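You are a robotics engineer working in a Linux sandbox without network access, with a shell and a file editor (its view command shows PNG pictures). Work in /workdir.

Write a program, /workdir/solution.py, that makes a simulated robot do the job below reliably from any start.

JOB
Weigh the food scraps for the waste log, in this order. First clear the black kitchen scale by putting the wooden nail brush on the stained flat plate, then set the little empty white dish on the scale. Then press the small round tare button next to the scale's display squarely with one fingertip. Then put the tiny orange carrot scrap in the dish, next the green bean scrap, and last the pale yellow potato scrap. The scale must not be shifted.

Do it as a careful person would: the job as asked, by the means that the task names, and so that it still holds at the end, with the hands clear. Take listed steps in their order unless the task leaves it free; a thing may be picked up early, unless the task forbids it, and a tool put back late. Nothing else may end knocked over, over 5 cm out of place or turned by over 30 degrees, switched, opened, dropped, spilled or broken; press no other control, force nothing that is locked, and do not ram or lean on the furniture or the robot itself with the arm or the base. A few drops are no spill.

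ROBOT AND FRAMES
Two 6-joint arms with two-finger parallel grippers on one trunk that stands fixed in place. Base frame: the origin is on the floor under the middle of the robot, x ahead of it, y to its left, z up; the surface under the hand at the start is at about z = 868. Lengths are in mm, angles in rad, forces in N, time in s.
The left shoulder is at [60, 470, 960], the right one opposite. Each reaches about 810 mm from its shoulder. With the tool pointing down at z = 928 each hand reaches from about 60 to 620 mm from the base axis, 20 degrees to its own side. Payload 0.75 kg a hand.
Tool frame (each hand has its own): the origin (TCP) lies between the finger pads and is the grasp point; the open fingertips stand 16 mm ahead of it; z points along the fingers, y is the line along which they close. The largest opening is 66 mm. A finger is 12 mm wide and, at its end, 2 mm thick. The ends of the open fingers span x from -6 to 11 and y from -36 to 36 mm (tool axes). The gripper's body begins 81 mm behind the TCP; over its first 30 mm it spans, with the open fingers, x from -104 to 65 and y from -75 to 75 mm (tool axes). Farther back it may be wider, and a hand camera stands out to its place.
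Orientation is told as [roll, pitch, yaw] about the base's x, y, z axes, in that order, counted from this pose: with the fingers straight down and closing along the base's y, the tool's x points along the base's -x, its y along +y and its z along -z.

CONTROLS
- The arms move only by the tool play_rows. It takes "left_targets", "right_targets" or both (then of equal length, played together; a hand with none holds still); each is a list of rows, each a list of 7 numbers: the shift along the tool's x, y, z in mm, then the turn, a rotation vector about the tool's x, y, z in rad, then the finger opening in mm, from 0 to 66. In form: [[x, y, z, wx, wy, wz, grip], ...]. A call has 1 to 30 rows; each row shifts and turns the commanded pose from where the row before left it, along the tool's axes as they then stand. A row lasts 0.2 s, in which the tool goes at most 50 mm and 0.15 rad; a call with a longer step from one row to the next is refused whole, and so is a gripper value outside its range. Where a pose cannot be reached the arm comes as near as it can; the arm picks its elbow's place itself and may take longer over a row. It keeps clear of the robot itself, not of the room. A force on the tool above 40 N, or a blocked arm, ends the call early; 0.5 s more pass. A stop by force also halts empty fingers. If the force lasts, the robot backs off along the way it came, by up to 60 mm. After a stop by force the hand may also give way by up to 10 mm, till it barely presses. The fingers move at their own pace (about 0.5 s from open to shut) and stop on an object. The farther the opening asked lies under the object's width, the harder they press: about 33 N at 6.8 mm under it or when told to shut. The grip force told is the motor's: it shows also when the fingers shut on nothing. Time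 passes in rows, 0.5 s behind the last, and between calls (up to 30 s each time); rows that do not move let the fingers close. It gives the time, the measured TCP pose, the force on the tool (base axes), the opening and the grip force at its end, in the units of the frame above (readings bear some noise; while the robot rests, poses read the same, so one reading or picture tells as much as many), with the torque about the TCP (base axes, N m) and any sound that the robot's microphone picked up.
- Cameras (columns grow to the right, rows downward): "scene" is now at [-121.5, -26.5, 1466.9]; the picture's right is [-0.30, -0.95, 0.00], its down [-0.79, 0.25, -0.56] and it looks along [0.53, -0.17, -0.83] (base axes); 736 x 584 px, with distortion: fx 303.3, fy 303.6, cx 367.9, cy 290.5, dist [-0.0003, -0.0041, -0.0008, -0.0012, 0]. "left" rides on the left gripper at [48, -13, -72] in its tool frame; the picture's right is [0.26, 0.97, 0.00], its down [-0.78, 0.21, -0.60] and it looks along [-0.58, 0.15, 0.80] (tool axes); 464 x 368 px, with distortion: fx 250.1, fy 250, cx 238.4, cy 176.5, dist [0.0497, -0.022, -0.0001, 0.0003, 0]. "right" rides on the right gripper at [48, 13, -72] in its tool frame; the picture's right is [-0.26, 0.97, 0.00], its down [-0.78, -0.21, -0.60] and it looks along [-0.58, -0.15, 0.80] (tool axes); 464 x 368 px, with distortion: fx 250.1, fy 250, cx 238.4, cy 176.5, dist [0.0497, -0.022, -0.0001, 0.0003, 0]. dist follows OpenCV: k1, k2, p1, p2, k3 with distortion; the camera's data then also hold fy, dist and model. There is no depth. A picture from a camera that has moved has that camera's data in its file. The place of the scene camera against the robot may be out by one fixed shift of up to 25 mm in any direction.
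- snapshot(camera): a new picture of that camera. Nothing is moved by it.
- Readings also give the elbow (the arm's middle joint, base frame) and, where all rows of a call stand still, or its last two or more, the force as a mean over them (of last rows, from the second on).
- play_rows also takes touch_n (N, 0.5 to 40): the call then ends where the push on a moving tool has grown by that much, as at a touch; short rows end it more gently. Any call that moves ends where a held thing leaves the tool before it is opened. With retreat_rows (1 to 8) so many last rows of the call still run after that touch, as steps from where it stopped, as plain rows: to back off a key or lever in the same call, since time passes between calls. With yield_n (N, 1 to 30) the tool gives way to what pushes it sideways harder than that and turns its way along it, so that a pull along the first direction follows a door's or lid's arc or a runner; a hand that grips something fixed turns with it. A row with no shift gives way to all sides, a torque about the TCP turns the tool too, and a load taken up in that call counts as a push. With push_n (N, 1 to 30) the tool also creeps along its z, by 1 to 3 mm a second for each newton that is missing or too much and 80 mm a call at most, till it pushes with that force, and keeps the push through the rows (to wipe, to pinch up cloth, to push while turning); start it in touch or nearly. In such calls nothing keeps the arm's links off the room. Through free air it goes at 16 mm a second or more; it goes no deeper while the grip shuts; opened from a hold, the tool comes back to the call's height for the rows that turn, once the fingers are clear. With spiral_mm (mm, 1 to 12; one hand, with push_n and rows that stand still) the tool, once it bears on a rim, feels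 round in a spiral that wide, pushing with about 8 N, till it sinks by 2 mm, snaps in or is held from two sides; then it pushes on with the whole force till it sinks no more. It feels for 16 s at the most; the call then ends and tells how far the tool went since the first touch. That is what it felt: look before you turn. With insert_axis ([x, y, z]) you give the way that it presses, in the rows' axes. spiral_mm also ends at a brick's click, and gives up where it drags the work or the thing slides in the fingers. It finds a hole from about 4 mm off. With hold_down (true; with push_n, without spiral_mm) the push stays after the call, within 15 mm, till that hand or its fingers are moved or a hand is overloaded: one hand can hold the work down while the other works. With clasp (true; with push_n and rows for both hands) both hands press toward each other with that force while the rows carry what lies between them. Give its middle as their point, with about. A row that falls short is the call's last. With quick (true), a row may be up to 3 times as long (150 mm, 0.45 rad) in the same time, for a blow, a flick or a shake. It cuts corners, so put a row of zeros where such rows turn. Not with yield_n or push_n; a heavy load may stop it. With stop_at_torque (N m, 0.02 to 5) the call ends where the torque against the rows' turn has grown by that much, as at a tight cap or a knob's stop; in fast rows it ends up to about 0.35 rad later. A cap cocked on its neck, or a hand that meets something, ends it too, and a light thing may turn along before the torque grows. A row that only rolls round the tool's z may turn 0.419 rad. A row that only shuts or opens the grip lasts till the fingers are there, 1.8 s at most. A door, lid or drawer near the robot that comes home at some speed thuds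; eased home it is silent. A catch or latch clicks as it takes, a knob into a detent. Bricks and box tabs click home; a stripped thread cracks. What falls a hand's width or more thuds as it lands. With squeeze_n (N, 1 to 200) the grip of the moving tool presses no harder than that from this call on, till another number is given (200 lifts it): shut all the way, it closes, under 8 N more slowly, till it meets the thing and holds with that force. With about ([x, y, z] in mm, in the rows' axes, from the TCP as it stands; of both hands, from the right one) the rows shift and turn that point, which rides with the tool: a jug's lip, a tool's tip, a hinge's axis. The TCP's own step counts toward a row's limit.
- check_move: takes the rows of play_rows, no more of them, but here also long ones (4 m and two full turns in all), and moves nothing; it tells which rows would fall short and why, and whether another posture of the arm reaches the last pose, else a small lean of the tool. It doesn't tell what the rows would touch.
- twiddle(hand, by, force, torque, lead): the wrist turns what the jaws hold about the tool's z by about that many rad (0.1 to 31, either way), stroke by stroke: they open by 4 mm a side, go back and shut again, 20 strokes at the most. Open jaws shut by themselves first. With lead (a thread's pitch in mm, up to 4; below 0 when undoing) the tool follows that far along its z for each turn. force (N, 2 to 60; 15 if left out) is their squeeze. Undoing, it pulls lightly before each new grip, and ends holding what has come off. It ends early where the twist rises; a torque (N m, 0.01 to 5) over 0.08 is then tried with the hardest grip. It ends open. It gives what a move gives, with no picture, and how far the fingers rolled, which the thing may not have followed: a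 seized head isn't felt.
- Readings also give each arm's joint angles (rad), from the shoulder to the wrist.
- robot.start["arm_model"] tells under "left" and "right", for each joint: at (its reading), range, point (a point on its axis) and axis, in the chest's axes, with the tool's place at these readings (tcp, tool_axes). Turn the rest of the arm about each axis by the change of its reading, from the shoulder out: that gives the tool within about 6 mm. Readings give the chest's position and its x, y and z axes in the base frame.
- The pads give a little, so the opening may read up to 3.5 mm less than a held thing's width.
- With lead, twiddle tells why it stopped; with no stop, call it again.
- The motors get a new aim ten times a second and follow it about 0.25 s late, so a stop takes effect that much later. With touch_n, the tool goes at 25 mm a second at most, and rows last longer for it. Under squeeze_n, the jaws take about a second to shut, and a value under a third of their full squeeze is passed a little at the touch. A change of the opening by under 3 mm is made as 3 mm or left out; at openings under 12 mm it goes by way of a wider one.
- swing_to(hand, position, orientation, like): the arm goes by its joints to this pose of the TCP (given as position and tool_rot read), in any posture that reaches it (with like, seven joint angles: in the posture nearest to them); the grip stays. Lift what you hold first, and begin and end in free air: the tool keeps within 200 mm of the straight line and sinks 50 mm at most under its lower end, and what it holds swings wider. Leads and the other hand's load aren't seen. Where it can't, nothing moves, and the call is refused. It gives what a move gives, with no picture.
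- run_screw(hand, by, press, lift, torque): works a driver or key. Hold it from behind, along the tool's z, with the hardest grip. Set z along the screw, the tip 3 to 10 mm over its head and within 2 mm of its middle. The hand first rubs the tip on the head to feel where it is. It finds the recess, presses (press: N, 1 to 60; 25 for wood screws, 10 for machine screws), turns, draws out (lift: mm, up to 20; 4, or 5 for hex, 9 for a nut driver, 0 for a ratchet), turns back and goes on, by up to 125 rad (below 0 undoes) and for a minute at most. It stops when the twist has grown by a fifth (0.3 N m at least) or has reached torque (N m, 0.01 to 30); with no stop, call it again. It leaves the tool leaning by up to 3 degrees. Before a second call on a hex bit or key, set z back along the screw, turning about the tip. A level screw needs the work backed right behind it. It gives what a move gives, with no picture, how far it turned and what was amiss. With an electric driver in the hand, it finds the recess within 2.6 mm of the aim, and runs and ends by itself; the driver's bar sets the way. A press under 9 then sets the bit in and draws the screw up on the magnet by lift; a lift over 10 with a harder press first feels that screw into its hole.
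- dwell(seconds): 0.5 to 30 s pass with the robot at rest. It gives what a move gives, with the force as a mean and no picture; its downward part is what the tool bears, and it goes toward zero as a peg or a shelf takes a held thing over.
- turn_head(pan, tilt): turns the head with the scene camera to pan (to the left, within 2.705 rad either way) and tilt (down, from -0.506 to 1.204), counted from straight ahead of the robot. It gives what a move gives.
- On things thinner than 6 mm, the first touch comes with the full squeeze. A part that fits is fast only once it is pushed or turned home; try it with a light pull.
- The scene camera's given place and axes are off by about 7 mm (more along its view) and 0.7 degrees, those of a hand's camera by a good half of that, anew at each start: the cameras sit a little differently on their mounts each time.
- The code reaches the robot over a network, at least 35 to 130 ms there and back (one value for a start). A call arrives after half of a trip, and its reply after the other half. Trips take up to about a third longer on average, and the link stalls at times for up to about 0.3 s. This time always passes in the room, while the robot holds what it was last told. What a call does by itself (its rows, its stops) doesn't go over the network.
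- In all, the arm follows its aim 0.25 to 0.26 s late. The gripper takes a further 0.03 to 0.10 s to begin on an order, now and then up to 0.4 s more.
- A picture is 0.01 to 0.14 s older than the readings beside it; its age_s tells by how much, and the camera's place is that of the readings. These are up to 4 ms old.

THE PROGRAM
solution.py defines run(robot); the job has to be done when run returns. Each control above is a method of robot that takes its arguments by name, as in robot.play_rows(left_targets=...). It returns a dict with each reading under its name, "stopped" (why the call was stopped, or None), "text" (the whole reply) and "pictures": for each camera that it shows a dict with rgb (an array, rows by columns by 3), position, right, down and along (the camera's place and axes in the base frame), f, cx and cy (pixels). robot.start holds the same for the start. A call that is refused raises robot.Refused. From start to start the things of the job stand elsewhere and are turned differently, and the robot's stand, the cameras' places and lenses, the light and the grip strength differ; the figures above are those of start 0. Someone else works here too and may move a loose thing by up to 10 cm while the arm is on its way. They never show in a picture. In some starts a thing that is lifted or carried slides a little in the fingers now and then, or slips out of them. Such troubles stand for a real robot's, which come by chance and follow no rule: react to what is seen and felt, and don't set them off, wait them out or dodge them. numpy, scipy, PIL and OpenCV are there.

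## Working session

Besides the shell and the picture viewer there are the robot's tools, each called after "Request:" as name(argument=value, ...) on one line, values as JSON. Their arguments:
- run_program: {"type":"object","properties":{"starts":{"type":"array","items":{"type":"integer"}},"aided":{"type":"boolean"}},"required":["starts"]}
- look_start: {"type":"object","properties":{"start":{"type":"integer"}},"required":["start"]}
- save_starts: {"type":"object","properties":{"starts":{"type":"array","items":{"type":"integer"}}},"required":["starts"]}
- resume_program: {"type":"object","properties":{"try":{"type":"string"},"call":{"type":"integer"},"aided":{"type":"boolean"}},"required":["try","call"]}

Start 0 reads:
t: 0.0
left_position: [300.1, 470.5, 1144.0]
left_tool_rot: [-0.002, 0.007, -0.002]
left_contact_force: [0.0, -0.2, -0.1]
left_ft_torque: [0.03, -0.05, 0.0]
left_grip_width: 66.0
left_grip_force: 0.1
left_joint angles: [-0.002, -0.351, 0.0, 1.646, 0.002, 1.854, -0.003]
left_elbow: [12.9, 469.8, 1262.0]
right_position: [301.2, -404.0, 1147.6]
right_tool_rot: [-0.002, 0.005, 0.002]
right_contact_force: [0.3, -0.5, 1.2]
right_ft_torque: [0.0, -0.03, -0.05]
right_grip_width: 66.0
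right_grip_force: 0.0
right_joint angles: [0.269, -0.316, 0.0, 1.604, 0.0, 1.859, 0.265]
right_elbow: [25.1, -480.2, 1264.0]
chest position: [-0.1, 0.1, 959.9]
chest axes: [[1.0, -0.0002, 0.0], [0.0002, 1.0, 0.0], [0.0, 0.0, 1.0]]
head pan, tilt: [-0.3, 0.977]
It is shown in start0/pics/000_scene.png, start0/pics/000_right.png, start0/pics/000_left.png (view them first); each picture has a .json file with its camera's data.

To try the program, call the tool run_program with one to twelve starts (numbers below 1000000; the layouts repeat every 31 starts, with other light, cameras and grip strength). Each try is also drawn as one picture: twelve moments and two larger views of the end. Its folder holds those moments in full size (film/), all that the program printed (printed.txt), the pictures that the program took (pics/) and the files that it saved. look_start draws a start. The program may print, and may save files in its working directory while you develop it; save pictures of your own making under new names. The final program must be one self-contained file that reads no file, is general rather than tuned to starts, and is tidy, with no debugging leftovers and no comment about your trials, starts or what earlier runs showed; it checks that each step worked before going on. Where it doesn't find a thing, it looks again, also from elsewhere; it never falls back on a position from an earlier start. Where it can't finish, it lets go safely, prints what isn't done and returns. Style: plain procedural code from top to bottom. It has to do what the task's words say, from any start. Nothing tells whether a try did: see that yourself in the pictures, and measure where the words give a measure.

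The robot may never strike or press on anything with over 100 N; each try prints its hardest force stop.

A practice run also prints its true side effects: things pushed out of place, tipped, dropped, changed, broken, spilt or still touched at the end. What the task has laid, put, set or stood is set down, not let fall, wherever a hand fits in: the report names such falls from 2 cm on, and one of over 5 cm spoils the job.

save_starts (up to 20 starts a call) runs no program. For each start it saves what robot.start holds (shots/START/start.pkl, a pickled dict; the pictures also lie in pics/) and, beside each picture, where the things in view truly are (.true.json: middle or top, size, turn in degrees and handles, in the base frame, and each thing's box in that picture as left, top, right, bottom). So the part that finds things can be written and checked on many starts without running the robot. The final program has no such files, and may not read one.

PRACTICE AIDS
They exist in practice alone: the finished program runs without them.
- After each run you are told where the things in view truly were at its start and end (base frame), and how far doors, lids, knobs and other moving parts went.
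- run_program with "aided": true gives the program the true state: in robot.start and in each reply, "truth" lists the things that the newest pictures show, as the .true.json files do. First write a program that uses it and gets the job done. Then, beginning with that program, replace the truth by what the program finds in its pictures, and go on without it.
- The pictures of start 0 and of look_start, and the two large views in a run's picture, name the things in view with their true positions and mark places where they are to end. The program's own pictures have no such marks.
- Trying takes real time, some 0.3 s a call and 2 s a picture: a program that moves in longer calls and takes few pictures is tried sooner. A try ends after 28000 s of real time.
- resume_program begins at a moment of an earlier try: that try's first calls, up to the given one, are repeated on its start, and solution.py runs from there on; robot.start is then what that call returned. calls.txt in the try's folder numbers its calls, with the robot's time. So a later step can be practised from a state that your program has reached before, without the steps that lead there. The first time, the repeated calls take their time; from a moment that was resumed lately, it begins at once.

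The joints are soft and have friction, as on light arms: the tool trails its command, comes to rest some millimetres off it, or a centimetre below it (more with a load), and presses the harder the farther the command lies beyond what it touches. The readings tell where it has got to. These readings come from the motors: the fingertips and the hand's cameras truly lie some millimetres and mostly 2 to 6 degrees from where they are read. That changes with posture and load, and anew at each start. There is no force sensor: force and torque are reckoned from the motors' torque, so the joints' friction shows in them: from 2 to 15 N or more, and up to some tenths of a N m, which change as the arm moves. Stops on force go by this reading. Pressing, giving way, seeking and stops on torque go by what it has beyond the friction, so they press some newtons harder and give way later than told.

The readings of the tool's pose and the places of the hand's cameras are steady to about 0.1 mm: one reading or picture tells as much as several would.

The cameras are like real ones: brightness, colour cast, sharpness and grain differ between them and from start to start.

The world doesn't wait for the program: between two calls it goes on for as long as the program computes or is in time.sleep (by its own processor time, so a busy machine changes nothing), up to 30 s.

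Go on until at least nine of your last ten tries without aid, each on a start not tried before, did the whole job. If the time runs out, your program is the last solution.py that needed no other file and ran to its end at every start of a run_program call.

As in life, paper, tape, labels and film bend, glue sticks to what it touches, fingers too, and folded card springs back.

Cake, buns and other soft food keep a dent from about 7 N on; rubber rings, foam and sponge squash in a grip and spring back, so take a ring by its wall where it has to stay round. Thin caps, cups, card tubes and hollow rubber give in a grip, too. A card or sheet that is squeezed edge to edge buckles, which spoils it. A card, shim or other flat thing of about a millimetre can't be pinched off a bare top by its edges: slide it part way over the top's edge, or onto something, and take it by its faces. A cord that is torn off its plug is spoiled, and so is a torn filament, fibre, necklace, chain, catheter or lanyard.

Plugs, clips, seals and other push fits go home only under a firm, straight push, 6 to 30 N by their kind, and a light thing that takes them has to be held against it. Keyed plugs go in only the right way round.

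```bash
cd /workdir; ls -laR . | head -50; cat start0/pics/*.json; nproc; free -g; python3 -c "import numpy, scipy, cv2, PIL; print(numpy.__version__, scipy.__version__, cv2.__version__, PIL.__version__)"; python3 --version; pip list 2>/dev/null
```

```text
.:
total 16
drwxr-xr-x  4 agent agent 4096 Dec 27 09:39 .
drwxr-xr-x 22 root  root  4096 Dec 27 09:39 ..
drwxr-xr-x  2 agent agent 4096 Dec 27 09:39 pics
drwxr-xr-x  3 agent agent 4096 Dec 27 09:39 start0

./pics:
total 8
drwxr-xr-x 2 agent agent 4096 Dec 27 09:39 .
drwxr-xr-x 4 agent agent 4096 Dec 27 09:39 ..

./start0:
total 12
drwxr-xr-x 3 agent agent 4096 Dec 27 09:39 .
drwxr-xr-x 4 agent agent 4096 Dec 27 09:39 ..
drwxr-xr-x 2 agent agent 4096 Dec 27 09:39 pics

./start0/pics:
total 1152
drwxr-xr-x 2 agent agent   4096 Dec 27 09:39 .
drwxr-xr-x 3 agent agent   4096 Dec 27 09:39 ..
-rw-r--r-- 1 agent agent    273 Jan  1  1970 000_left.json
-rw-r--r-- 1 agent agent 240931 Jan  1  1970 000_left.png
-rw-r--r-- 1 agent agent    273 Jan  1  1970 000_right.json
-rw-r--r-- 1 agent agent 238033 Jan  1  1970 000_right.png
-rw-r--r-- 1 agent agent    277 Jan  1  1970 000_scene.json
-rw-r--r-- 1 agent agent 674062 Jan  1  1970 000_scene.png
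{"position": [253.6, 458.4, 1217.5], "right": [-0.2549, 0.967, 0.0008], "down": [0.7792, 0.2048, 0.5923], "along": [0.5725, 0.1516, -0.8058], "f": 250.1, "cx": 238.4, "cy": 176.5, "fy": 250.0, "dist": [0.0497, -0.022, -0.0001, 0.0003, 0], "model": "radial", "age_s": 0.042}{"position": [253.6, -390.2, 1220.4], "right": [0.2549, 0.967, -0.0021], "down": [0.7782, -0.2039, 0.594], "along": [0.574, -0.153, -0.8045], "f": 250.1, "cx": 238.4, "cy": 176.5, "fy": 250.0, "dist": [0.0497, -0.022, -0.0001, 0.0003, 0], "model": "radial", "age_s": 0.046}{"position": [-121.5, -26.5, 1466.9], "right": [-0.2965, -0.955, 0.0], "down": [-0.7917, 0.2458, -0.5593], "along": [0.5341, -0.1658, -0.829], "f": 303.3, "cx": 367.9, "cy": 290.5, "fy": 303.6, "dist": [-0.0003, -0.0041, -0.0008, -0.0012, 0], "model": "radial", "age_s": 0.034}2
               total        used        free      shared  buff/cache   available
Mem:               3           0           3           0           0           3
Swap:              0           0           0
2.3.5 1.16.1 4.12.0 12.3.0
Python 3.13.15
```

View /workdir/start0/pics/000_scene.png

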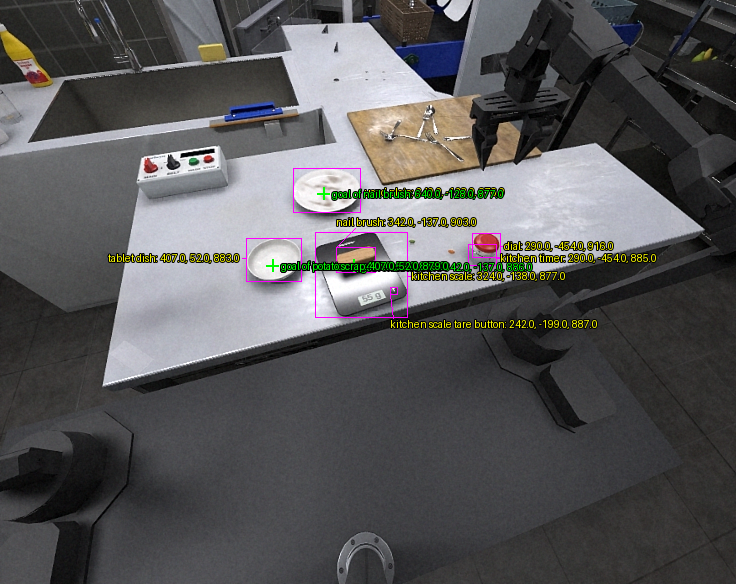

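View /workdir/start0/pics/000_right.png

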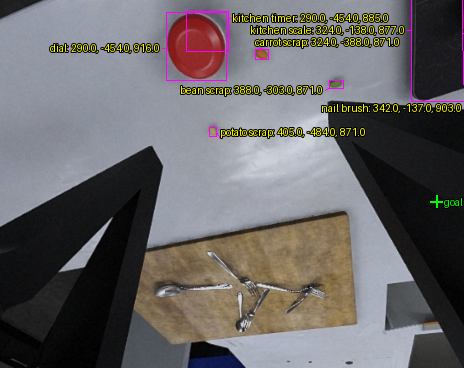

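View /workdir/start0/pics/000_left.png

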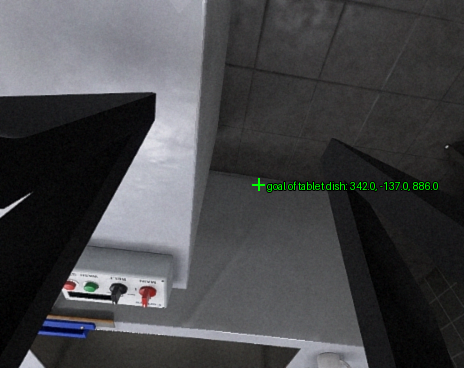

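Request:
save_starts(starts=[0,1,2,3,4,5,6,7,8,9,10,11,12,13,14,15,16,17,18,19])

```text
shots/0: start.pkl, pics/000_scene.true.json, pics/000_right.true.json, pics/000_left.true.json
shots/1: start.pkl, pics/000_scene.true.json, pics/000_right.true.json, pics/000_left.true.json
shots/2: start.pkl, pics/000_scene.true.json, pics/000_right.true.json, pics/000_left.true.json
shots/3: start.pkl, pics/000_scene.true.json, pics/000_right.true.json, pics/000_left.true.json
shots/4: start.pkl, pics/000_scene.true.json, pics/000_right.true.json, pics/000_left.true.json
shots/5: start.pkl, pics/000_scene.true.json, pics/000_right.true.json, pics/000_left.true.json
shots/6: start.pkl, pics/000_scene.true.json, pics/000_right.true.json, pics/000_left.true.json
shots/7: start.pkl, pics/000_scene.true.json, pics/000_right.true.json, pics/000_left.true.json
shots/8: start.pkl, pics/000_scene.true.json, pics/000_right.true.json, pics/000_left.true.json
shots/9: start.pkl, pics/000_scene.true.json, pics/000_right.true.json, pics/000_left.true.json
shots/10: start.pkl, pics/000_scene.true.json, pics/000_right.true.json, pics/000_left.true.json
shots/11: start.pkl, pics/000_scene.true.json, pics/000_right.true.json, pics/000_left.true.json
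shots/12: start.pkl, pics/000_scene.true.json, pics/000_right.true.json, pics/000_left.true.json
shots/13: start.pkl, pics/000_scene.true.json, pics/000_right.true.json, pics/000_left.true.json
shots/14: start.pkl, pics/000_scene.true.json, pics/000_right.true.json, pics/000_left.true.json
shots/15: start.pkl, pics/000_scene.true.json, pics/000_right.true.json, pics/000_left.true.json
shots/16: start.pkl, pics/000_scene.true.json, pics/000_right.true.json, pics/000_left.true.json
shots/17: start.pkl, pics/000_scene.true.json, pics/000_right.true.json, pics/000_left.true.json
shots/18: start.pkl, pics/000_scene.true.json, pics/000_right.true.json, pics/000_left.true.json
shots/19: start.pkl, pics/000_scene.true.json, pics/000_right.true.json, pics/000_left.true.json
```

Request:
look_start(start=1)

```text
t: 0.0
left_position: [282.2, 68.7, 1082.7]
left_tool_rot: [0.014, 0.007, -0.002]
left_contact_force: [0.1, -0.9, 0.5]
left_ft_torque: [0.01, 0.05, 0.0]
left_grip_width: 66.1
left_grip_force: 0.1
left_joint angles: [1.065, 0.391, 0.0, 0.951, 0.0, 1.813, 1.063]
left_elbow: [142.1, 322.0, 1215.0]
right_position: [315.0, -161.4, 1084.7]
right_tool_rot: [-0.007, 0.009, 0.002]
right_contact_force: [0.1, 0.1, -0.7]
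right_ft_torque: [0.03, 0.01, -0.01]
right_grip_width: 66.1
right_grip_force: 0.0
right_joint angles: [0.88, 0.154, 0.0, 1.292, 0.002, 1.707, 0.878]
right_elbow: [127.2, -389.0, 1247.0]
chest position: [-0.0, -0.0, 960.0]
chest axes: [[1.0, 0.0, 0.0], [0.0, 1.0, 0.0], [0.0, 0.0, 1.0]]
head pan, tilt: [-0.082, 0.831]
pictures: runs/002_start1/pics/000_scene.png, runs/002_start1/pics/000_right.png, runs/002_start1/pics/000_left.png
```

Request:
save_starts(starts=[20,21,22,23,24,25,26,27,28,29,30,31,32,33,34,35,36,37,38,39])

```text
shots/20: start.pkl, pics/000_scene.true.json, pics/000_right.true.json, pics/000_left.true.json
shots/21: start.pkl, pics/000_scene.true.json, pics/000_right.true.json, pics/000_left.true.json
shots/22: start.pkl, pics/000_scene.true.json, pics/000_right.true.json, pics/000_left.true.json
shots/23: start.pkl, pics/000_scene.true.json, pics/000_right.true.json, pics/000_left.true.json
shots/24: start.pkl, pics/000_scene.true.json, pics/000_right.true.json, pics/000_left.true.json
shots/25: start.pkl, pics/000_scene.true.json, pics/000_right.true.json, pics/000_left.true.json
shots/26: start.pkl, pics/000_scene.true.json, pics/000_right.true.json, pics/000_left.true.json
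shots/27: start.pkl, pics/000_scene.true.json, pics/000_right.true.json, pics/000_left.true.json
shots/28: start.pkl, pics/000_scene.true.json, pics/000_right.true.json, pics/000_left.true.json
shots/29: start.pkl, pics/000_scene.true.json, pics/000_right.true.json, pics/000_left.true.json
shots/30: start.pkl, pics/000_scene.true.json, pics/000_right.true.json, pics/000_left.true.json
shots/31: start.pkl, pics/000_scene.true.json, pics/000_right.true.json, pics/000_left.true.json
shots/32: start.pkl, pics/000_scene.true.json, pics/000_right.true.json, pics/000_left.true.json
shots/33: start.pkl, pics/000_scene.true.json, pics/000_right.true.json, pics/000_left.true.json
shots/34: start.pkl, pics/000_scene.true.json, pics/000_right.true.json, pics/000_left.true.json
shots/35: start.pkl, pics/000_scene.true.json, pics/000_right.true.json, pics/000_left.true.json
shots/36: start.pkl, pics/000_scene.true.json, pics/000_right.true.json, pics/000_left.true.json
shots/37: start.pkl, pics/000_scene.true.json, pics/000_right.true.json, pics/000_left.true.json
shots/38: start.pkl, pics/000_scene.true.json, pics/000_right.true.json, pics/000_left.true.json
shots/39: start.pkl, pics/000_scene.true.json, pics/000_right.true.json, pics/000_left.true.json
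```

```bash
cd /workdir; ls -R shots/0; cat shots/0/pics/000_scene.true.json; echo; cat shots/0/pics/000_right.true.json; python3 -c "
import pickle
d=pickle.load(open('shots/0/start.pkl','rb'))
for k,v in d.items():
    if k=='pictures':
        for c,p in v.items(): print(c,{a:(b if a!='rgb' else b.shape) for a,b in p.items()})
    else: print(repr(k),':',v)
"
```

```text
shots/0:
pics
start.pkl

shots/0/pics:
000_left.json
000_left.png
000_left.true.json
000_right.json
000_right.png
000_right.true.json
000_scene.json
000_scene.png
000_scene.true.json
{"time_s": 0.0, "things": [{"name": "nail brush", "centre": [342.0, -137.0, 903.0], "size": [95.0, 36.0, 34.0], "yaw": -86.0, "tilt": 0, "foot_top_z": [886.0, 920.0], "box": [336, 247, 375, 272]}, {"name": "used plate", "centre": [640.0, -128.0, 878.0], "size": [200.0, 197.0, 20.0], "yaw": 53.0, "tilt": 0, "foot_top_z": [868.0, 888.0], "box": [293, 168, 360, 212]}, {"name": "tablet dish", "centre": [407.0, 52.0, 883.0], "size": [130.0, 128.0, 30.0], "yaw": -166.0, "tilt": 0, "foot_top_z": [868.0, 898.0], "box": [246, 238, 301, 281]}, {"name": "kitchen scale pan", "top": [342.0, -137.0, 886.0], "size": [146.0, 140.0], "yaw": -86.0}, {"name": "kitchen scale tare button", "centre": [242.0, -199.0, 887.0], "handles": [[242.0, -199.0, 889.0]], "moves": "slides", "axis": [0.0, 0.0, -1.0], "now": -0.0, "shut_open": [0.0, 2.0], "box": [390, 287, 397, 294]}, {"name": "carrot scrap", "centre": [324.0, -388.0, 871.0], "size": [17.0, 11.0, 6.0], "yaw": 53.0, "tilt": 9, "foot_top_z": [867.0, 875.0]}, {"name": "bean scrap", "centre": [388.0, -303.0, 871.0], "size": [17.0, 11.0, 6.0], "yaw": 76.0, "tilt": 14, "foot_top_z": [866.0, 875.0]}, {"name": "potato scrap", "centre": [405.0, -484.0, 871.0], "size": [17.0, 11.0, 6.0], "yaw": 180.0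, "tilt": 11, "foot_top_z": [866.0, 876.0]}, {"name": "kitchen scale", "centre": [324.0, -138.0, 877.0], "size": [170.0, 220.0, 18.0], "yaw": -86.0, "tilt": 0, "foot_top_z": [868.0, 886.0], "box": [315, 232, 407, 317]}, {"name": "dial", "centre": [290.0, -454.0, 916.0], "moves": "turns", "axis": [0.0, 0.0, -1.0], "pivot": [290.0, -454.0, 907.0], "now": 0.0, "shut_open": [0.0, 355.0], "box": [472, 233, 500, 257]}, {"name": "kitchen timer", "centre": [290.0, -454.0, 885.0], "size": [62.0, 62.0, 34.0], "yaw": -90.0, "tilt": 0, "foot_top_z": [868.0, 902.0], "box": [468, 244, 496, 265]}]}
{"time_s": 0.0, "things": [{"name": "nail brush", "centre": [342.0, -137.0, 903.0], "size": [95.0, 36.0, 34.0], "yaw": -86.0, "tilt": 0, "foot_top_z": [886.0, 920.0], "box": [462, -8, 480, 33]}, {"name": "used plate", "centre": [640.0, -128.0, 878.0], "size": [200.0, 197.0, 20.0], "yaw": 53.0, "tilt": 0, "foot_top_z": [868.0, 888.0]}, {"name": "tablet dish", "centre": [407.0, 52.0, 883.0], "size": [130.0, 128.0, 30.0], "yaw": -166.0, "tilt": 0, "foot_top_z": [868.0, 898.0]}, {"name": "kitchen scale pan", "top": [342.0, -137.0, 886.0], "size": [146.0, 140.0], "yaw": -86.0}, {"name": "kitchen scale tare button", "centre": [242.0, -199.0, 887.0], "handles": [[242.0, -199.0, 889.0]], "moves": "slides", "axis": [0.0, 0.0, -1.0], "now": -0.0, "shut_open": [0.0, 2.0]}, {"name": "carrot scrap", "centre": [324.0, -388.0, 871.0], "size": [17.0, 11.0, 6.0], "yaw": 53.0, "tilt": 9, "foot_top_z": [867.0, 875.0], "box": [255, 49, 268, 59]}, {"name": "bean scrap", "centre": [388.0, -303.0, 871.0], "size": [17.0, 11.0, 6.0], "yaw": 76.0, "tilt": 14, "foot_top_z": [866.0, 875.0], "box": [329, 80, 343, 88]}, {"name": "potato scrap", "centre": [405.0, -484.0, 871.0], "size": [17.0, 11.0, 6.0], "yaw": 180.0, "tilt":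 11, "foot_top_z": [866.0, 876.0], "box": [209, 127, 216, 136]}, {"name": "kitchen scale", "centre": [324.0, -138.0, 877.0], "size": [170.0, 220.0, 18.0], "yaw": -86.0, "tilt": 0, "foot_top_z": [868.0, 886.0], "box": [411, -18, 480, 101]}, {"name": "dial", "centre": [290.0, -454.0, 916.0], "moves": "turns", "axis": [0.0, 0.0, -1.0], "pivot": [290.0, -454.0, 907.0], "now": 0.0, "shut_open": [0.0, 355.0], "box": [166, 12, 226, 80]}, {"name": "kitchen timer", "centre": [290.0, -454.0, 885.0], "size": [62.0, 62.0, 34.0], "yaw": -90.0, "tilt": 0, "foot_top_z": [868.0, 902.0], "box": [186, 11, 228, 51]}]}'stopped' : None
'text' : t: 0.0
left_position: [300.1, 470.5, 1144.0]
left_tool_rot: [-0.002, 0.007, -0.002]
left_contact_force: [0.0, -0.2, -0.1]
left_ft_torque: [0.03, -0.05, 0.0]
left_grip_width: 66.0
left_grip_force: 0.1
left_joint angles: [-0.002, -0.351, 0.0, 1.646, 0.002, 1.854, -0.003]
left_elbow: [12.9, 469.8, 1262.0]
right_position: [301.2, -404.0, 1147.6]
right_tool_rot: [-0.002, 0.005, 0.002]
right_contact_force: [0.3, -0.5, 1.2]
right_ft_torque: [0.0, -0.03, -0.05]
right_grip_width: 66.0
right_grip_force: 0.0
right_joint angles: [0.269, -0.316, 0.0, 1.604, 0.0, 1.859, 0.265]
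right_elbow: [25.1, -480.2, 1264.0]
chest position: [-0.1, 0.1, 959.9]
chest axes: [[1.0, -0.0002, 0.0], [0.0002, 1.0, 0.0], [0.0, 0.0, 1.0]]
head pan, tilt: [-0.3, 0.977]
't' : 0.0
'left_position' : [300.1, 470.5, 1144.0]
'left_tool_rot' : [-0.002, 0.007, -0.002]
'left_contact_force' : [0.0, -0.2, -0.1]
'left_ft_torque' : [0.03, -0.05, 0.0]
'left_grip_width' : 66.0
'left_grip_force' : 0.1
'left_joint angles' : [-0.002, -0.351, 0.0, 1.646, 0.002, 1.854, -0.003]
'left_elbow' : [12.9, 469.8, 1262.0]
'right_position' : [301.2, -404.0, 1147.6]
'right_tool_rot' : [-0.002, 0.005, 0.002]
'right_contact_force' : [0.3, -0.5, 1.2]
'right_ft_torque' : [0.0, -0.03, -0.05]
'right_grip_width' : 66.0
'right_grip_force' : 0.0
'right_joint angles' : [0.269, -0.316, 0.0, 1.604, 0.0, 1.859, 0.265]
'right_elbow' : [25.1, -480.2, 1264.0]
'chest position' : [-0.1, 0.1, 959.9]
'chest axes' : [[1.0, -0.0002, 0.0], [0.0002, 1.0, 0.0], [0.0, 0.0, 1.0]]
'head pan, tilt' : [-0.3, 0.977]
scene {'position': array([-121.5,  -26.5, 1466.9]), 'right': array([-0.2965, -0.955 ,  0.    ]), 'down': array([-0.7917,  0.2458, -0.5593]), 'along': array([ 0.5341, -0.1658, -0.829 ]), 'f': 303.3, 'cx': 367.9, 'cy': 290.5, 'fy': 303.6, 'dist': array([-0.0003, -0.0041, -0.0008, -0.0012,  0.    ]), 'model': 'radial', 'age_s': 0.034, 'rgb': (584, 736, 3)}
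right {'position': array([ 253.6, -390.2, 1220.4]), 'right': array([ 0.2549,  0.967 , -0.0021]), 'down': array([ 0.7782, -0.2039,  0.594 ]), 'along': array([ 0.574 , -0.153 , -0.8045]), 'f': 250.1, 'cx': 238.4, 'cy': 176.5, 'fy': 250.0, 'dist': array([ 0.0497, -0.022 , -0.0001,  0.0003,  0.    ]), 'model': 'radial', 'age_s': 0.046, 'rgb': (368, 464, 3)}
left {'position': array([ 253.6,  458.4, 1217.5]), 'right': array([-2.549e-01,  9.670e-01,  8.000e-04]), 'down': array([0.7792, 0.2048, 0.5923]), 'along': array([ 0.5725,  0.1516, -0.8058]), 'f': 250.1, 'cx': 238.4, 'cy': 176.5, 'fy': 250.0, 'dist': array([ 0.0497, -0.022 , -0.0001,  0.0003,  0.    ]), 'model': 'radial', 'age_s': 0.042, 'rgb': (368, 464, 3)}
'arm_model' : {'left': {'at': [-0.00227, -0.35064, 0.0, 1.64585, 0.00087, 1.85406, -0.00349], 'range': [[-3.05433, 3.05433], [-1.81514, 1.22173], [0.0, 0.0], [0.03491, 3.10669], [-3.05433, 3.05433], [-1.8326, 2.19911], [-3.05433, 3.05433]], 'point': [[60.0, 470.0, -48.1], [60.0, 470.0, 0.0], [60.0, 470.0, 0.0], [12.9, 469.9, 302.2], [205.3, 470.3, 356.6], [301.5, 470.5, 383.9], [300.7, 470.4, 279.1]], 'axis': [[0.0, 0.0, -1.0], [-0.0022, 1.0, 0.0], [0.0, 0.0, 0.0], [-0.0022, 1.0, 0.0], [-0.9622, -0.0021, -0.2722], [-0.0019, 1.0, -0.0009], [0.0075, 0.0009, 1.0]], 'slides': [False, False, False, False, False, False, False], 'tcp': [300.1, 470.3, 184.1], 'tool_axes': [[-1.0, 0.0008, 0.0067], [0.0007, 1.0, -0.0009], [-0.0067, -0.0009, -1.0]]}, 'right': {'at': [0.26808, -0.31608, 0.0, 1.60431, -0.00017, 1.85965, 0.26529], 'range': [[-3.05433, 3.05433], [-1.81514, 1.22173], [0.0, 0.0], [0.03491, 3.10669], [-3.05433, 3.05433], [-1.8326, 2.19911], [-3.05433, 3.05433]], 'point': [[60.0, -470.0, -48.0], [60.0, -470.0, 0.0], [60.0, -470.0, 0.0], [24.6, -479.7, 303.6], [209.8, -428.8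, 359.4], [302.4, -403.4, 387.3], [301.8, -403.6, 282.6]], 'axis': [[0.0, 0.0, 1.0], [-0.2649, 0.9643, 0.0], [0.0, 0.0, 0.0], [-0.2649, 0.9643, 0.0], [0.926, 0.2544, 0.2789], [-0.2649, 0.9643, -0.0001], [-0.0059, -0.0017, -1.0]], 'slides': [False, False, False, False, False, False, False], 'tcp': [301.3, -403.7, 187.6], 'tool_axes': [[-1.0, -0.0019, 0.0051], [-0.0019, 1.0, -0.0017], [-0.0051, -0.0017, -1.0]]}}
```

```bash
cd /workdir; cat > dump.py <<'E'
import json,pickle,sys
for s in range(40):
    d=pickle.load(open(f'shots/{s}/start.pkl','rb'))
    T={}
    for c in ('scene','right','left'):
        for t in json.load(open(f'shots/{s}/pics/000_{c}.true.json'))['things']:
            T.setdefault(t['name'],t)
    print('---',s,'L',d['left_position'],'R',d['right_position'],d['head pan, tilt'],d['pictures']['scene']['position'],d['chest position'])
    for n,t in T.items():
        print('   ',n,t.get('centre',t.get('top')),t.get('size'),t.get('yaw'),t.get('foot_top_z'), 'box' in t)
E
python3 dump.py | head -230
```

```text
--- 0 L [300.1, 470.5, 1144.0] R [301.2, -404.0, 1147.6] [-0.3, 0.977] [-121.5  -26.5 1466.9] [-0.1, 0.1, 959.9]
    nail brush [342.0, -137.0, 903.0] [95.0, 36.0, 34.0] -86.0 [886.0, 920.0] True
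    used plate [640.0, -128.0, 878.0] [200.0, 197.0, 20.0] 53.0 [868.0, 888.0] True
    tablet dish [407.0, 52.0, 883.0] [130.0, 128.0, 30.0] -166.0 [868.0, 898.0] True
    kitchen scale pan [342.0, -137.0, 886.0] [146.0, 140.0] -86.0 None False
    kitchen scale tare button [242.0, -199.0, 887.0] None None None True
    carrot scrap [324.0, -388.0, 871.0] [17.0, 11.0, 6.0] 53.0 [867.0, 875.0] False
    bean scrap [388.0, -303.0, 871.0] [17.0, 11.0, 6.0] 76.0 [866.0, 875.0] False
    potato scrap [405.0, -484.0, 871.0] [17.0, 11.0, 6.0] 180.0 [866.0, 876.0] False
    kitchen scale [324.0, -138.0, 877.0] [170.0, 220.0, 18.0] -86.0 [868.0, 886.0] True
    dial [290.0, -454.0, 916.0] None None None True
    kitchen timer [290.0, -454.0, 885.0] [62.0, 62.0, 34.0] -90.0 [868.0, 902.0] True
--- 1 L [282.2, 68.7, 1082.7] R [315.0, -161.4, 1084.7] [-0.082, 0.831] [-105.8   -8.3 1480.9] [-0.0, -0.0, 960.0]
    nail brush [371.0, -10.0, 903.0] [95.0, 36.0, 34.0] -76.0 [886.0, 920.0] True
    used plate [600.0, -25.0, 878.0] [200.0, 197.0, 20.0] -90.0 [868.0, 888.0] True
    tablet dish [412.0, 202.0, 883.0] [130.0, 128.0, 30.0] -105.0 [868.0, 898.0] True
    kitchen scale pan [371.0, -10.0, 886.0] [146.0, 140.0] -76.0 None False
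    kitchen scale tare button [284.0, -88.0, 887.0] None None None True
    carrot scrap [515.0, -175.0, 871.0] [17.0, 11.0, 6.0] 65.0 [867.0, 875.0] False
    bean scrap [327.0, -230.0, 871.0] [17.0, 11.0, 6.0] 87.0 [866.0, 875.0] True
    potato scrap [479.0, -245.0, 871.0] [17.0, 11.0, 6.0] -125.0 [866.0, 876.0] False
    kitchen scale [354.0, -14.0, 877.0] [170.0, 220.0, 18.0] -76.0 [868.0, 886.0] True
    dial [340.0, -305.0, 916.0] None None None True
    kitchen timer [340.0, -305.0, 885.0] [62.0, 62.0, 34.0] -90.0 [868.0, 902.0] True
    top bench drawer unit drawer [518.0, 100.0, 744.0] None None None True
--- 2 L [286.4, 49.9, 1082.9] R [304.3, -181.1, 1084.4] [0.045, 0.852] [-107.1    4.6 1478.8] [0.1, -0.1, 960.1]
    nail brush [379.0, -49.0, 903.0] [95.0, 36.0, 34.0] -101.0 [886.0, 920.0] True
    used plate [645.0, -64.0, 878.0] [200.0, 197.0, 20.0] -177.0 [868.0, 888.0] True
    tablet dish [408.0, 195.0, 883.0] [130.0, 128.0, 30.0] -35.0 [868.0, 898.0] True
    kitchen scale pan [379.0, -49.0, 886.0] [146.0, 140.0] -101.0 None False
    kitchen scale tare button [266.0, -82.0, 887.0] None None None True
    carrot scrap [393.0, -317.0, 871.0] [17.0, 11.0, 6.0] -114.0 [867.0, 875.0] True
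    bean scrap [291.0, -293.0, 871.0] [17.0, 11.0, 6.0] 118.0 [866.0, 875.0] True
    potato scrap [448.0, -238.0, 871.0] [17.0, 11.0, 6.0] -76.0 [866.0, 876.0] True
    kitchen scale [361.0, -45.0, 877.0] [170.0, 220.0, 18.0] -101.0 [868.0, 886.0] True
    dial [290.0, -371.0, 916.0] None None None True
    kitchen timer [290.0, -371.0, 885.0] [62.0, 62.0, 34.0] -90.0 [868.0, 902.0] True
    top bench drawer unit drawer [468.0, 150.0, 744.0] None None None True
--- 3 L [267.1, 113.9, 1084.1] R [265.9, -115.3, 1084.3] [0.033, 0.834] [-105.8    3.4 1480.5] [0.1, 0.1, 960.2]
    nail brush [348.0, 39.0, 903.0] [95.0, 36.0, 34.0] -90.0 [886.0, 920.0] True
    used plate [647.0, 54.0, 878.0] [200.0, 197.0, 20.0] 19.0 [868.0, 888.0] True
    tablet dish [346.0, 227.0, 883.0] [130.0, 128.0, 30.0] 107.0 [868.0, 898.0] True
    kitchen scale pan [348.0, 39.0, 886.0] [146.0, 140.0] -90.0 None False
    kitchen scale tare button [244.0, -16.0, 887.0] None None None True
    carrot scrap [402.0, -182.0, 871.0] [17.0, 11.0, 6.0] -167.0 [867.0, 875.0] True
    bean scrap [315.0, -96.0, 871.0] [17.0, 11.0, 6.0] -33.0 [866.0, 875.0] True
    potato scrap [378.0, -250.0, 871.0] [17.0, 11.0, 6.0] 54.0 [866.0, 876.0] True
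    kitchen scale [330.0, 39.0, 877.0] [170.0, 220.0, 18.0] -90.0 [868.0, 886.0] True
    dial [290.0, -241.0, 916.0] None None None True
    kitchen timer [290.0, -241.0, 885.0] [62.0, 62.0, 34.0] -90.0 [868.0, 902.0] True
    top bench drawer unit drawer [468.0, 300.0, 744.0] None None None True
--- 4 L [314.5, 162.8, 1084.3] R [269.3, -107.7, 1083.8] [0.002, 0.92] [-1.1240e+02  2.0000e-01  1.4723e+03] [0.0, 0.1, 960.2]
    nail brush [333.0, 38.0, 903.0] [95.0, 36.0, 34.0] -101.0 [886.0, 920.0] True
    used plate [602.0, 72.0, 878.0] [200.0, 197.0, 20.0] 139.0 [868.0, 888.0] True
    tablet dish [360.0, 312.0, 883.0] [130.0, 128.0, 30.0] 14.0 [868.0, 898.0] True
    kitchen scale pan [333.0, 38.0, 886.0] [146.0, 140.0] -101.0 None False
    kitchen scale tare button [220.0, 3.0, 887.0] None None None True
    carrot scrap [358.0, -147.0, 871.0] [17.0, 11.0, 6.0] 170.0 [867.0, 875.0] False
    bean scrap [447.0, -152.0, 871.0] [17.0, 11.0, 6.0] 176.0 [866.0, 875.0] False
    potato scrap [353.0, -202.0, 871.0] [17.0, 11.0, 6.0] -94.0 [866.0, 876.0] False
    kitchen scale [315.0, 41.0, 877.0] [170.0, 220.0, 18.0] -101.0 [868.0, 886.0] True
    dial [290.0, -240.0, 916.0] None None None True
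    kitchen timer [290.0, -240.0, 885.0] [62.0, 62.0, 34.0] -90.0 [868.0, 902.0] True
    top bench drawer unit drawer [468.0, 200.0, 744.0] None None None True
--- 5 L [266.4, 115.7, 1124.7] R [271.7, -100.0, 1084.4] [0.197, 0.934] [-115.5   18.2 1470.8] [-0.0, 0.0, 959.9]
    nail brush [330.0, 20.0, 903.0] [95.0, 36.0, 34.0] -84.0 [886.0, 920.0] True
    used plate [583.0, 60.0, 878.0] [200.0, 197.0, 20.0] 94.0 [868.0, 888.0] True
    tablet dish [395.0, 315.0, 883.0] [130.0, 128.0, 30.0] 175.0 [868.0, 898.0] True
    kitchen scale pan [330.0, 20.0, 886.0] [146.0, 140.0] -84.0 None False
    kitchen scale tare button [233.0, -46.0, 887.0] None None None True
    carrot scrap [340.0, -125.0, 871.0] [17.0, 11.0, 6.0] -26.0 [867.0, 875.0] True
    bean scrap [364.0, -207.0, 871.0] [17.0, 11.0, 6.0] -109.0 [866.0, 875.0] True
    potato scrap [394.0, -224.0, 871.0] [17.0, 11.0, 6.0] -65.0 [866.0, 876.0] True
    kitchen scale [312.0, 18.0, 877.0] [170.0, 220.0, 18.0] -84.0 [868.0, 886.0] True
    dial [290.0, -233.0, 916.0] None None None True
    kitchen timer [290.0, -233.0, 885.0] [62.0, 62.0, 34.0] -90.0 [868.0, 902.0] True
    top bench drawer unit drawer [468.0, 200.0, 744.0] None None None True
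--- 6 L [263.4, 122.7, 1105.1] R [273.8, -94.5, 1082.9] [0.34, 0.956] [-120.9   30.5 1468.8] [-0.2, -0.1, 960.1]
    nail brush [312.0, 66.0, 903.0] [95.0, 36.0, 34.0] -103.0 [886.0, 920.0] True
    used plate [581.0, 73.0, 878.0] [200.0, 197.0, 20.0] 92.0 [868.0, 888.0] True
    tablet dish [311.0, 296.0, 883.0] [130.0, 128.0, 30.0] -17.0 [868.0, 898.0] True
    kitchen scale pan [312.0, 66.0, 886.0] [146.0, 140.0] -103.0 None False
    kitchen scale tare button [198.0, 35.0, 887.0] None None None True
    carrot scrap [343.0, -73.0, 871.0] [17.0, 11.0, 6.0] -178.0 [867.0, 875.0] True
    bean scrap [441.0, -193.0, 871.0] [17.0, 11.0, 6.0] 105.0 [866.0, 875.0] False
    potato scrap [392.0, -133.0, 871.0] [17.0, 11.0, 6.0] -114.0 [866.0, 876.0] True
    kitchen scale [294.0, 70.0, 877.0] [170.0, 220.0, 18.0] -103.0 [868.0, 886.0] True
    dial [290.0, -209.0, 916.0] None None None True
    kitchen timer [290.0, -209.0, 885.0] [62.0, 62.0, 34.0] -90.0 [868.0, 902.0] True
    top bench drawer unit drawer [468.0, 200.0, 744.0] None None None True
--- 7 L [300.5, 469.7, 1158.1] R [309.8, -359.3, 1171.8] [-0.176, 0.78] [-103.4  -18.4 1486.2] [0.1, -0.0, 960.0]
    nail brush [398.0, -182.0, 903.0] [95.0, 36.0, 34.0] -93.0 [886.0, 920.0] True
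    used plate [644.0, -120.0, 878.0] [200.0, 197.0, 20.0] -168.0 [868.0, 888.0] True
    tablet dish [396.0, 121.0, 883.0] [130.0, 128.0, 30.0] 25.0 [868.0, 898.0] True
    kitchen scale pan [398.0, -182.0, 886.0] [146.0, 140.0] -93.0 None False
    kitchen scale tare button [292.0, -232.0, 887.0] None None None True
    carrot scrap [399.0, -346.0, 871.0] [17.0, 11.0, 6.0] -143.0 [867.0, 875.0] True
    bean scrap [494.0, -379.0, 871.0] [17.0, 11.0, 6.0] -128.0 [866.0, 875.0] False
    potato scrap [496.0, -506.0, 871.0] [17.0, 11.0, 6.0] 162.0 [866.0, 876.0] False
    kitchen scale [380.0, -181.0, 877.0] [170.0, 220.0, 18.0] -93.0 [868.0, 886.0] True
    dial [340.0, -439.0, 916.0] None None None True
    kitchen timer [340.0, -439.0, 885.0] [62.0, 62.0, 34.0] -90.0 [868.0, 902.0] True
--- 8 L [315.9, 162.1, 1084.2] R [316.5, -159.8, 1083.7] [0.098, 0.756] [-100.8   10.5 1488.7] [0.1, 0.2, 959.9]
    nail brush [366.0, 48.0, 903.0] [95.0, 36.0, 34.0] -91.0 [886.0, 920.0] True
    used plate [600.0, 66.0, 878.0] [200.0, 197.0, 20.0] -90.0 [868.0, 888.0] True
    tablet dish [463.0, 270.0, 883.0] [130.0, 128.0, 30.0] -61.0 [868.0, 898.0] True
    kitchen scale pan [366.0, 48.0, 886.0] [146.0, 140.0] -91.0 None False
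    kitchen scale tare button [261.0, -5.0, 887.0] None None None True
    carrot scrap [271.0, -61.0, 871.0] [17.0, 11.0, 6.0] 161.0 [867.0, 875.0] True
    bean scrap [429.0, -194.0, 871.0] [17.0, 11.0, 6.0] -40.0 [866.0, 875.0] True
    potato scrap [454.0, -287.0, 871.0] [17.0, 11.0, 6.0] 106.0 [866.0, 876.0] True
    kitchen scale [348.0, 48.0, 877.0] [170.0, 220.0, 18.0] -91.0 [868.0, 886.0] True
    dial [340.0, -214.0, 916.0] None None None True
    kitchen timer [340.0, -214.0, 885.0] [62.0, 62.0, 34.0] -90.0 [868.0, 902.0] True
    top bench drawer unit drawer [518.0, 200.0, 744.0] None None None True
--- 9 L [308.3, 175.0, 1084.7] R [278.7, -80.2, 1083.2] [0.14, 0.714] [ -98.6   15.3 1493.1] [-0.2, -0.0, 959.9]
    nail brush [368.0, 64.0, 903.0] [95.0, 36.0, 34.0] -94.0 [886.0, 920.0] True
    used plate [600.0, 80.0, 878.0] [200.0, 197.0, 20.0] -90.0 [868.0, 888.0] True
    tablet dish [421.0, 315.0, 883.0] [130.0, 128.0, 30.0] 40.0 [868.0, 898.0] True
    kitchen scale pan [368.0, 64.0, 886.0] [146.0, 140.0] -94.0 None False
    kitchen scale tare button [261.0, 16.0, 887.0] None None None True
    carrot scrap [483.0, -119.0, 871.0] [17.0, 11.0, 6.0] 106.0 [867.0, 875.0] False
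    bean scrap [456.0, -164.0, 871.0] [17.0, 11.0, 6.0] 71.0 [866.0, 875.0] False
    potato scrap [419.0, -181.0, 871.0] [17.0, 11.0, 6.0] 155.0 [866.0, 876.0] True
    kitchen scale [350.0, 65.0, 877.0] [170.0, 220.0, 18.0] -94.0 [868.0, 886.0] True
    dial [340.0, -200.0, 916.0] None None None True
    kitchen timer [340.0, -200.0, 885.0] [62.0, 62.0, 34.0] -90.0 [868.0, 902.0] True
    top bench drawer unit drawer [518.0, 200.0, 744.0] None None None True
--- 10 L [318.0, 157.5, 1084.6] R [268.3, -110.3, 1084.4] [0.028, 0.93] [-113.3    2.7 1471.2] [-0.1, -0.0, 959.9]
    nail brush [348.0, 22.0, 903.0] [95.0, 36.0, 34.0] -90.0 [886.0, 920.0] True
    used plate [605.0, 40.0, 878.0] [200.0, 197.0, 20.0] 102.0 [868.0, 888.0] True
    tablet dish [381.0, 270.0, 883.0] [130.0, 128.0, 30.0] 101.0 [868.0, 898.0] True
    kitchen scale pan [348.0, 22.0, 886.0] [146.0, 140.0] -90.0 None False
    kitchen scale tare button [244.0, -33.0, 887.0] None None None True
    carrot scrap [446.0, -157.0, 871.0] [17.0, 11.0, 6.0] -57.0 [867.0, 875.0] False
    bean scrap [299.0, -170.0, 871.0] [17.0, 11.0, 6.0] 119.0 [866.0, 875.0] True
    kitchen scale [330.0, 22.0, 877.0] [170.0, 220.0, 18.0] -90.0 [868.0, 886.0] True
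    dial [290.0, -258.0, 916.0] None None None True
    kitchen timer [290.0, -258.0, 885.0] [62.0, 62.0, 34.0] -90.0 [868.0, 902.0] True
    top bench drawer unit drawer [468.0, 150.0, 744.0] None None None True
--- 11 L [272.5, 99.7, 1108.2] R [304.5, -180.9, 1084.6] [-0.131, 0.794] [-103.7  -13.5 1484.7] [0.0, -0.0, 960.0]
    nail brush [298.0, 0.0, 903.0] [95.0, 36.0, 34.0] -90.0 [886.0, 920.0] True
    used plate [582.0, 39.0, 878.0] [200.0, 197.0, 20.0] 40.0 [868.0, 888.0] True
    tablet dish [320.0, 211.0, 883.0] [130.0, 128.0, 30.0] 25.0 [868.0, 898.0] True
    kitchen scale pan [298.0, 0.0, 886.0] [146.0, 140.0] -90.0 None False
    kitchen scale tare button [194.0, -55.0, 887.0] None None None True
    carrot scrap [306.0, -226.0, 871.0] [17.0, 11.0, 6.0] 145.0 [867.0, 875.0] True
    bean scrap [272.0, -183.0, 871.0] [17.0, 11.0, 6.0] 72.0 [866.0, 875.0] True
    potato scrap [460.0, -314.0, 871.0] [17.0, 11.0, 6.0] -49.0 [866.0, 876.0] False
    kitchen scale [280.0, 0.0, 877.0] [170.0, 220.0, 18.0] -90.0 [868.0, 886.0] True
    dial [240.0, -280.0, 916.0] None None None True
    kitchen timer [240.0, -280.0, 885.0] [62.0, 62.0, 34.0] -90.0 [868.0, 902.0] True
    top bench drawer unit drawer [468.0, 200.0, 744.0] None None None True
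--- 12 L [305.2, 179.8, 1084.2] R [284.4, -58.6, 1083.4] [0.033, 0.696] [ -96.5    3.6 1495.1] [-0.1, 0.0, 960.0]
    nail brush [398.0, 52.0, 903.0] [95.0, 36.0, 34.0] -90.0 [886.0, 920.0] True
    used plate [651.0, 65.0, 878.0] [200.0, 197.0, 20.0] 74.0 [868.0, 888.0] True
    tablet dish [401.0, 289.0, 883.0] [130.0, 128.0, 30.0] -74.0 [868.0, 898.0] True
    kitchen scale pan [398.0, 52.0, 886.0] [146.0, 140.0] -90.0 None False
    kitchen scale tare button [294.0, -3.0, 887.0] None None None True
    carrot scrap [337.0, -62.0, 871.0] [17.0, 11.0, 6.0] 53.0 [867.0, 875.0] True
    bean scrap [440.0, -203.0, 871.0] [17.0, 11.0, 6.0] 93.0 [866.0, 875.0] True
    potato scrap [461.0, -68.0, 871.0] [17.0, 11.0, 6.0] 32.0 [866.0, 876.0] True
    kitchen scale [380.0, 52.0, 877.0] [170.0, 220.0, 18.0] -90.0 [868.0, 886.0] True
    dial [340.0, -228.0, 916.0] None None None True
    kitchen timer [340.0, -228.0, 885.0] [62.0, 62.0, 34.0] -90.0 [868.0, 902.0] True
    top bench drawer unit drawer [518.0, 200.0, 744.0] None None None True
--- 13 L [261.7, 124.3, 1112.1] R [274.6, -94.3, 1083.1] [0.283, 0.892] [-114.1   27.  1474.8] [0.2, -0.0, 960.1]
    nail brush [325.0, 40.0, 903.0] [95.0, 36.0, 34.0] -75.0 [886.0, 920.0] True
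    used plate [550.0, 13.0, 878.0] [200.0, 197.0, 20.0] -90.0 [868.0, 888.0] True
    tablet dish [358.0, 265.0, 883.0] [130.0, 128.0, 30.0] -144.0 [868.0, 898.0] True
    kitchen scale pan [325.0, 40.0, 886.0] [146.0, 140.0] -75.0 None False
    kitchen scale tare button [239.0, -40.0, 887.0] None None None True
    carrot scrap [451.0, -119.0, 871.0] [17.0, 11.0, 6.0] -158.0 [867.0, 875.0] True
    bean scrap [396.0, -167.0, 871.0] [17.0, 11.0, 6.0] -36.0 [866.0, 875.0] True
    potato scrap [365.0, -132.0, 871.0] [17.0, 11.0, 6.0] -75.0 [866.0, 876.0] True
    kitchen scale [308.0, 35.0, 877.0] [170.0, 220.0, 18.0] -75.0 [868.0, 886.0] True
    dial [290.0, -267.0, 916.0] None None None True
    kitchen timer [290.0, -267.0, 885.0] [62.0, 62.0, 34.0] -90.0 [868.0, 902.0] True
    top bench drawer unit drawer [468.0, 150.0, 744.0] None None None True
--- 14 L [311.4, 168.8, 1105.4] R [280.8, -73.7, 1083.6] [0.101, 0.902] [-111.6    9.7 1473.8] [-0.0, 0.1, 960.1]
    nail brush [337.0, 56.0, 903.0] [95.0, 36.0, 34.0] -86.0 [886.0, 920.0] True
    used plate [550.0, 83.0, 878.0] [200.0, 197.0, 20.0] -90.0 [868.0, 888.0] True
    tablet dish [358.0, 293.0, 883.0] [130.0, 128.0, 30.0] 27.0 [868.0, 898.0] True
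    kitchen scale pan [337.0, 56.0, 886.0] [146.0, 140.0] -86.0 None False
    kitchen scale tare button [237.0, -6.0, 887.0] None None None True
    carrot scrap [209.0, -91.0, 871.0] [17.0, 11.0, 6.0] 8.0 [867.0, 875.0] True
    bean scrap [406.0, -188.0, 871.0] [17.0, 11.0, 6.0] 133.0 [866.0, 875.0] False
    potato scrap [345.0, -195.0, 871.0] [17.0, 11.0, 6.0] 111.0 [866.0, 876.0] False
    kitchen scale [319.0, 55.0, 877.0] [170.0, 220.0, 18.0] -86.0 [868.0, 886.0] True
    dial [290.0, -197.0, 916.0] None None None True
    kitchen timer [290.0, -197.0, 885.0] [62.0, 62.0, 34.0] -90.0 [868.0, 902.0] True
    top bench drawer unit drawer [468.0, 200.0, 744.0] None None None True
--- 15 L [285.4, 53.7, 1082.8] R [302.1, -184.7, 1085.2] [-0.237, 0.85] [-109.7  -23.5 1479. ] [-0.1, -0.0, 960.0]
    nail brush [360.0, -45.0, 903.0] [95.0, 36.0, 34.0] -105.0 [886.0, 920.0] True
    used plate [591.0, -65.0, 878.0] [200.0, 197.0, 20.0] 178.0 [868.0, 888.0] True
    tablet dish [416.0, 175.0, 883.0] [130.0, 128.0, 30.0] 100.0 [868.0, 898.0] True
    kitchen scale pan [360.0, -45.0, 886.0] [146.0, 140.0] -105.0 None False
    kitchen scale tare button [246.0, -72.0, 887.0] None None None True
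    carrot scrap [269.0, -211.0, 871.0] [17.0, 11.0, 6.0] -81.0 [867.0, 875.0] True
    bean scrap [356.0, -282.0, 871.0] [17.0, 11.0, 6.0] -136.0 [866.0, 875.0] True
    potato scrap [408.0, -309.0, 871.0] [17.0, 11.0, 6.0] 111.0 [866.0, 876.0] False
    kitchen scale [343.0, -40.0, 877.0] [170.0, 220.0, 18.0] -105.0 [868.0, 886.0] True
    dial [290.0, -352.0, 916.0] None None None True
    kitchen timer [290.0, -352.0, 885.0] [62.0, 62.0, 34.0] -90.0 [868.0, 902.0] True
    top bench drawer unit drawer [468.0, 200.0, 744.0] None None None True
--- 16 L [266.7, 114.7, 1108.6] R [276.5, -88.4, 1083.6] [0.164, 0.899] [-112.    15.7 1474.1] [0.0, 0.2, 960.0]
    nail brush [348.0, 31.0, 903.0] [95.0, 36.0, 34.0] -90.0 [886.0, 920.0] True
    used plate [577.0, 48.0, 878.0] [200.0, 197.0, 20.0] -84.0 [868.0, 888.0] True
    tablet dish [377.0, 286.0, 883.0] [130.0, 128.0, 30.0] 157.0 [868.0, 898.0] True
    kitchen scale pan [348.0, 31.0, 886.0] [146.0, 140.0] -90.0 None False
    kitchen scale tare button [244.0, -24.0, 887.0] None None None True
    carrot scrap [329.0, -89.0, 871.0] [17.0, 11.0, 6.0] -149.0 [867.0, 875.0] True
    bean scrap [454.0, -88.0, 871.0] [17.0, 11.0, 6.0] -157.0 [866.0, 875.0] True
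    potato scrap [387.0, -236.0, 871.0] [17.0, 11.0, 6.0] -178.0 [866.0, 876.0] True
    kitchen scale [330.0, 31.0, 877.0] [170.0, 220.0, 18.0] -90.0 [868.0, 886.0] True
    dial [290.0, -249.0, 916.0] None None None True
    kitchen timer [290.0, -249.0, 885.0] [62.0, 62.0, 34.0] -90.0 [868.0, 902.0] True
    top bench drawer unit drawer [468.0, 200.0, 744.0] None None None True
--- 17 L [301.4, 186.5, 1084.7] R [274.5, -93.7, 1083.5] [0.264, 0.778] [-105.4   27.4 1486.3] [0.1, 0.0, 960.1]
    nail brush [348.0, 53.0, 903.0] [95.0, 36.0, 34.0] -90.0 [886.0, 920.0] True
    used plate [635.0, 94.0, 878.0] [200.0, 197.0, 20.0] -67.0 [868.0, 888.0] True
    tablet dish [397.0, 279.0, 883.0] [130.0, 128.0, 30.0] 29.0 [868.0, 898.0] True
    kitchen scale pan [348.0, 53.0, 886.0] [146.0, 140.0] -90.0 None False
    kitchen scale tare button [244.0, -2.0, 887.0] None None None True
    carrot scrap [430.0, -137.0, 871.0] [17.0, 11.0, 6.0] -10.0 [867.0, 875.0] True
    bean scrap [378.0, -214.0, 871.0] [17.0, 11.0, 6.0] 9.0 [866.0, 875.0] True
    potato scrap [423.0, -54.0, 871.0] [17.0, 11.0, 6.0] -155.0 [866.0, 876.0] True
    kitchen scale [330.0, 53.0, 877.0] [170.0, 220.0, 18.0] -90.0 [868.0, 886.0] True
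    dial [290.0, -227.0, 916.0] None None None True
    kitchen timer [290.0, -227.0, 885.0] [62.0, 62.0, 34.0] -90.0 [868.0, 902.0] TrueTraceback (most recent call last):
  File "/workdir/dump.py", line 10, in <module>
    print('   ',n,t.get('centre',t.get('top')),t.get('size'),t.get('yaw'),t.get('foot_top_z'), 'box' in t)
    ~~~~~^^^^^^^^^^^^^^^^^^^^^^^^^^^^^^^^^^^^^^^^^^^^^^^^^^^^^^^^^^^^^^^^^^^^^^^^^^^^^^^^^^^^^^^^^^^^^^^^^
BrokenPipeError: [Errno 32] Broken pipe
```

```bash
cd /workdir; mkdir -p v; python3 -c "
import cv2,numpy as np
for k in range(0,36,6):
    ims=[cv2.imread(f'shots/{s}/pics/000_scene.png') for s in range(k,k+6)]
    ims=[cv2.putText(cv2.resize(i,(736,584)),str(k+j),(10,570),0,1,(0,255,0),2) for j,i in enumerate(ims)]
    cv2.imwrite(f'v/m{k}.png',np.vstack([np.hstack(ims[:3]),np.hstack(ims[3:])]))
"
```

```text
(no output)
```

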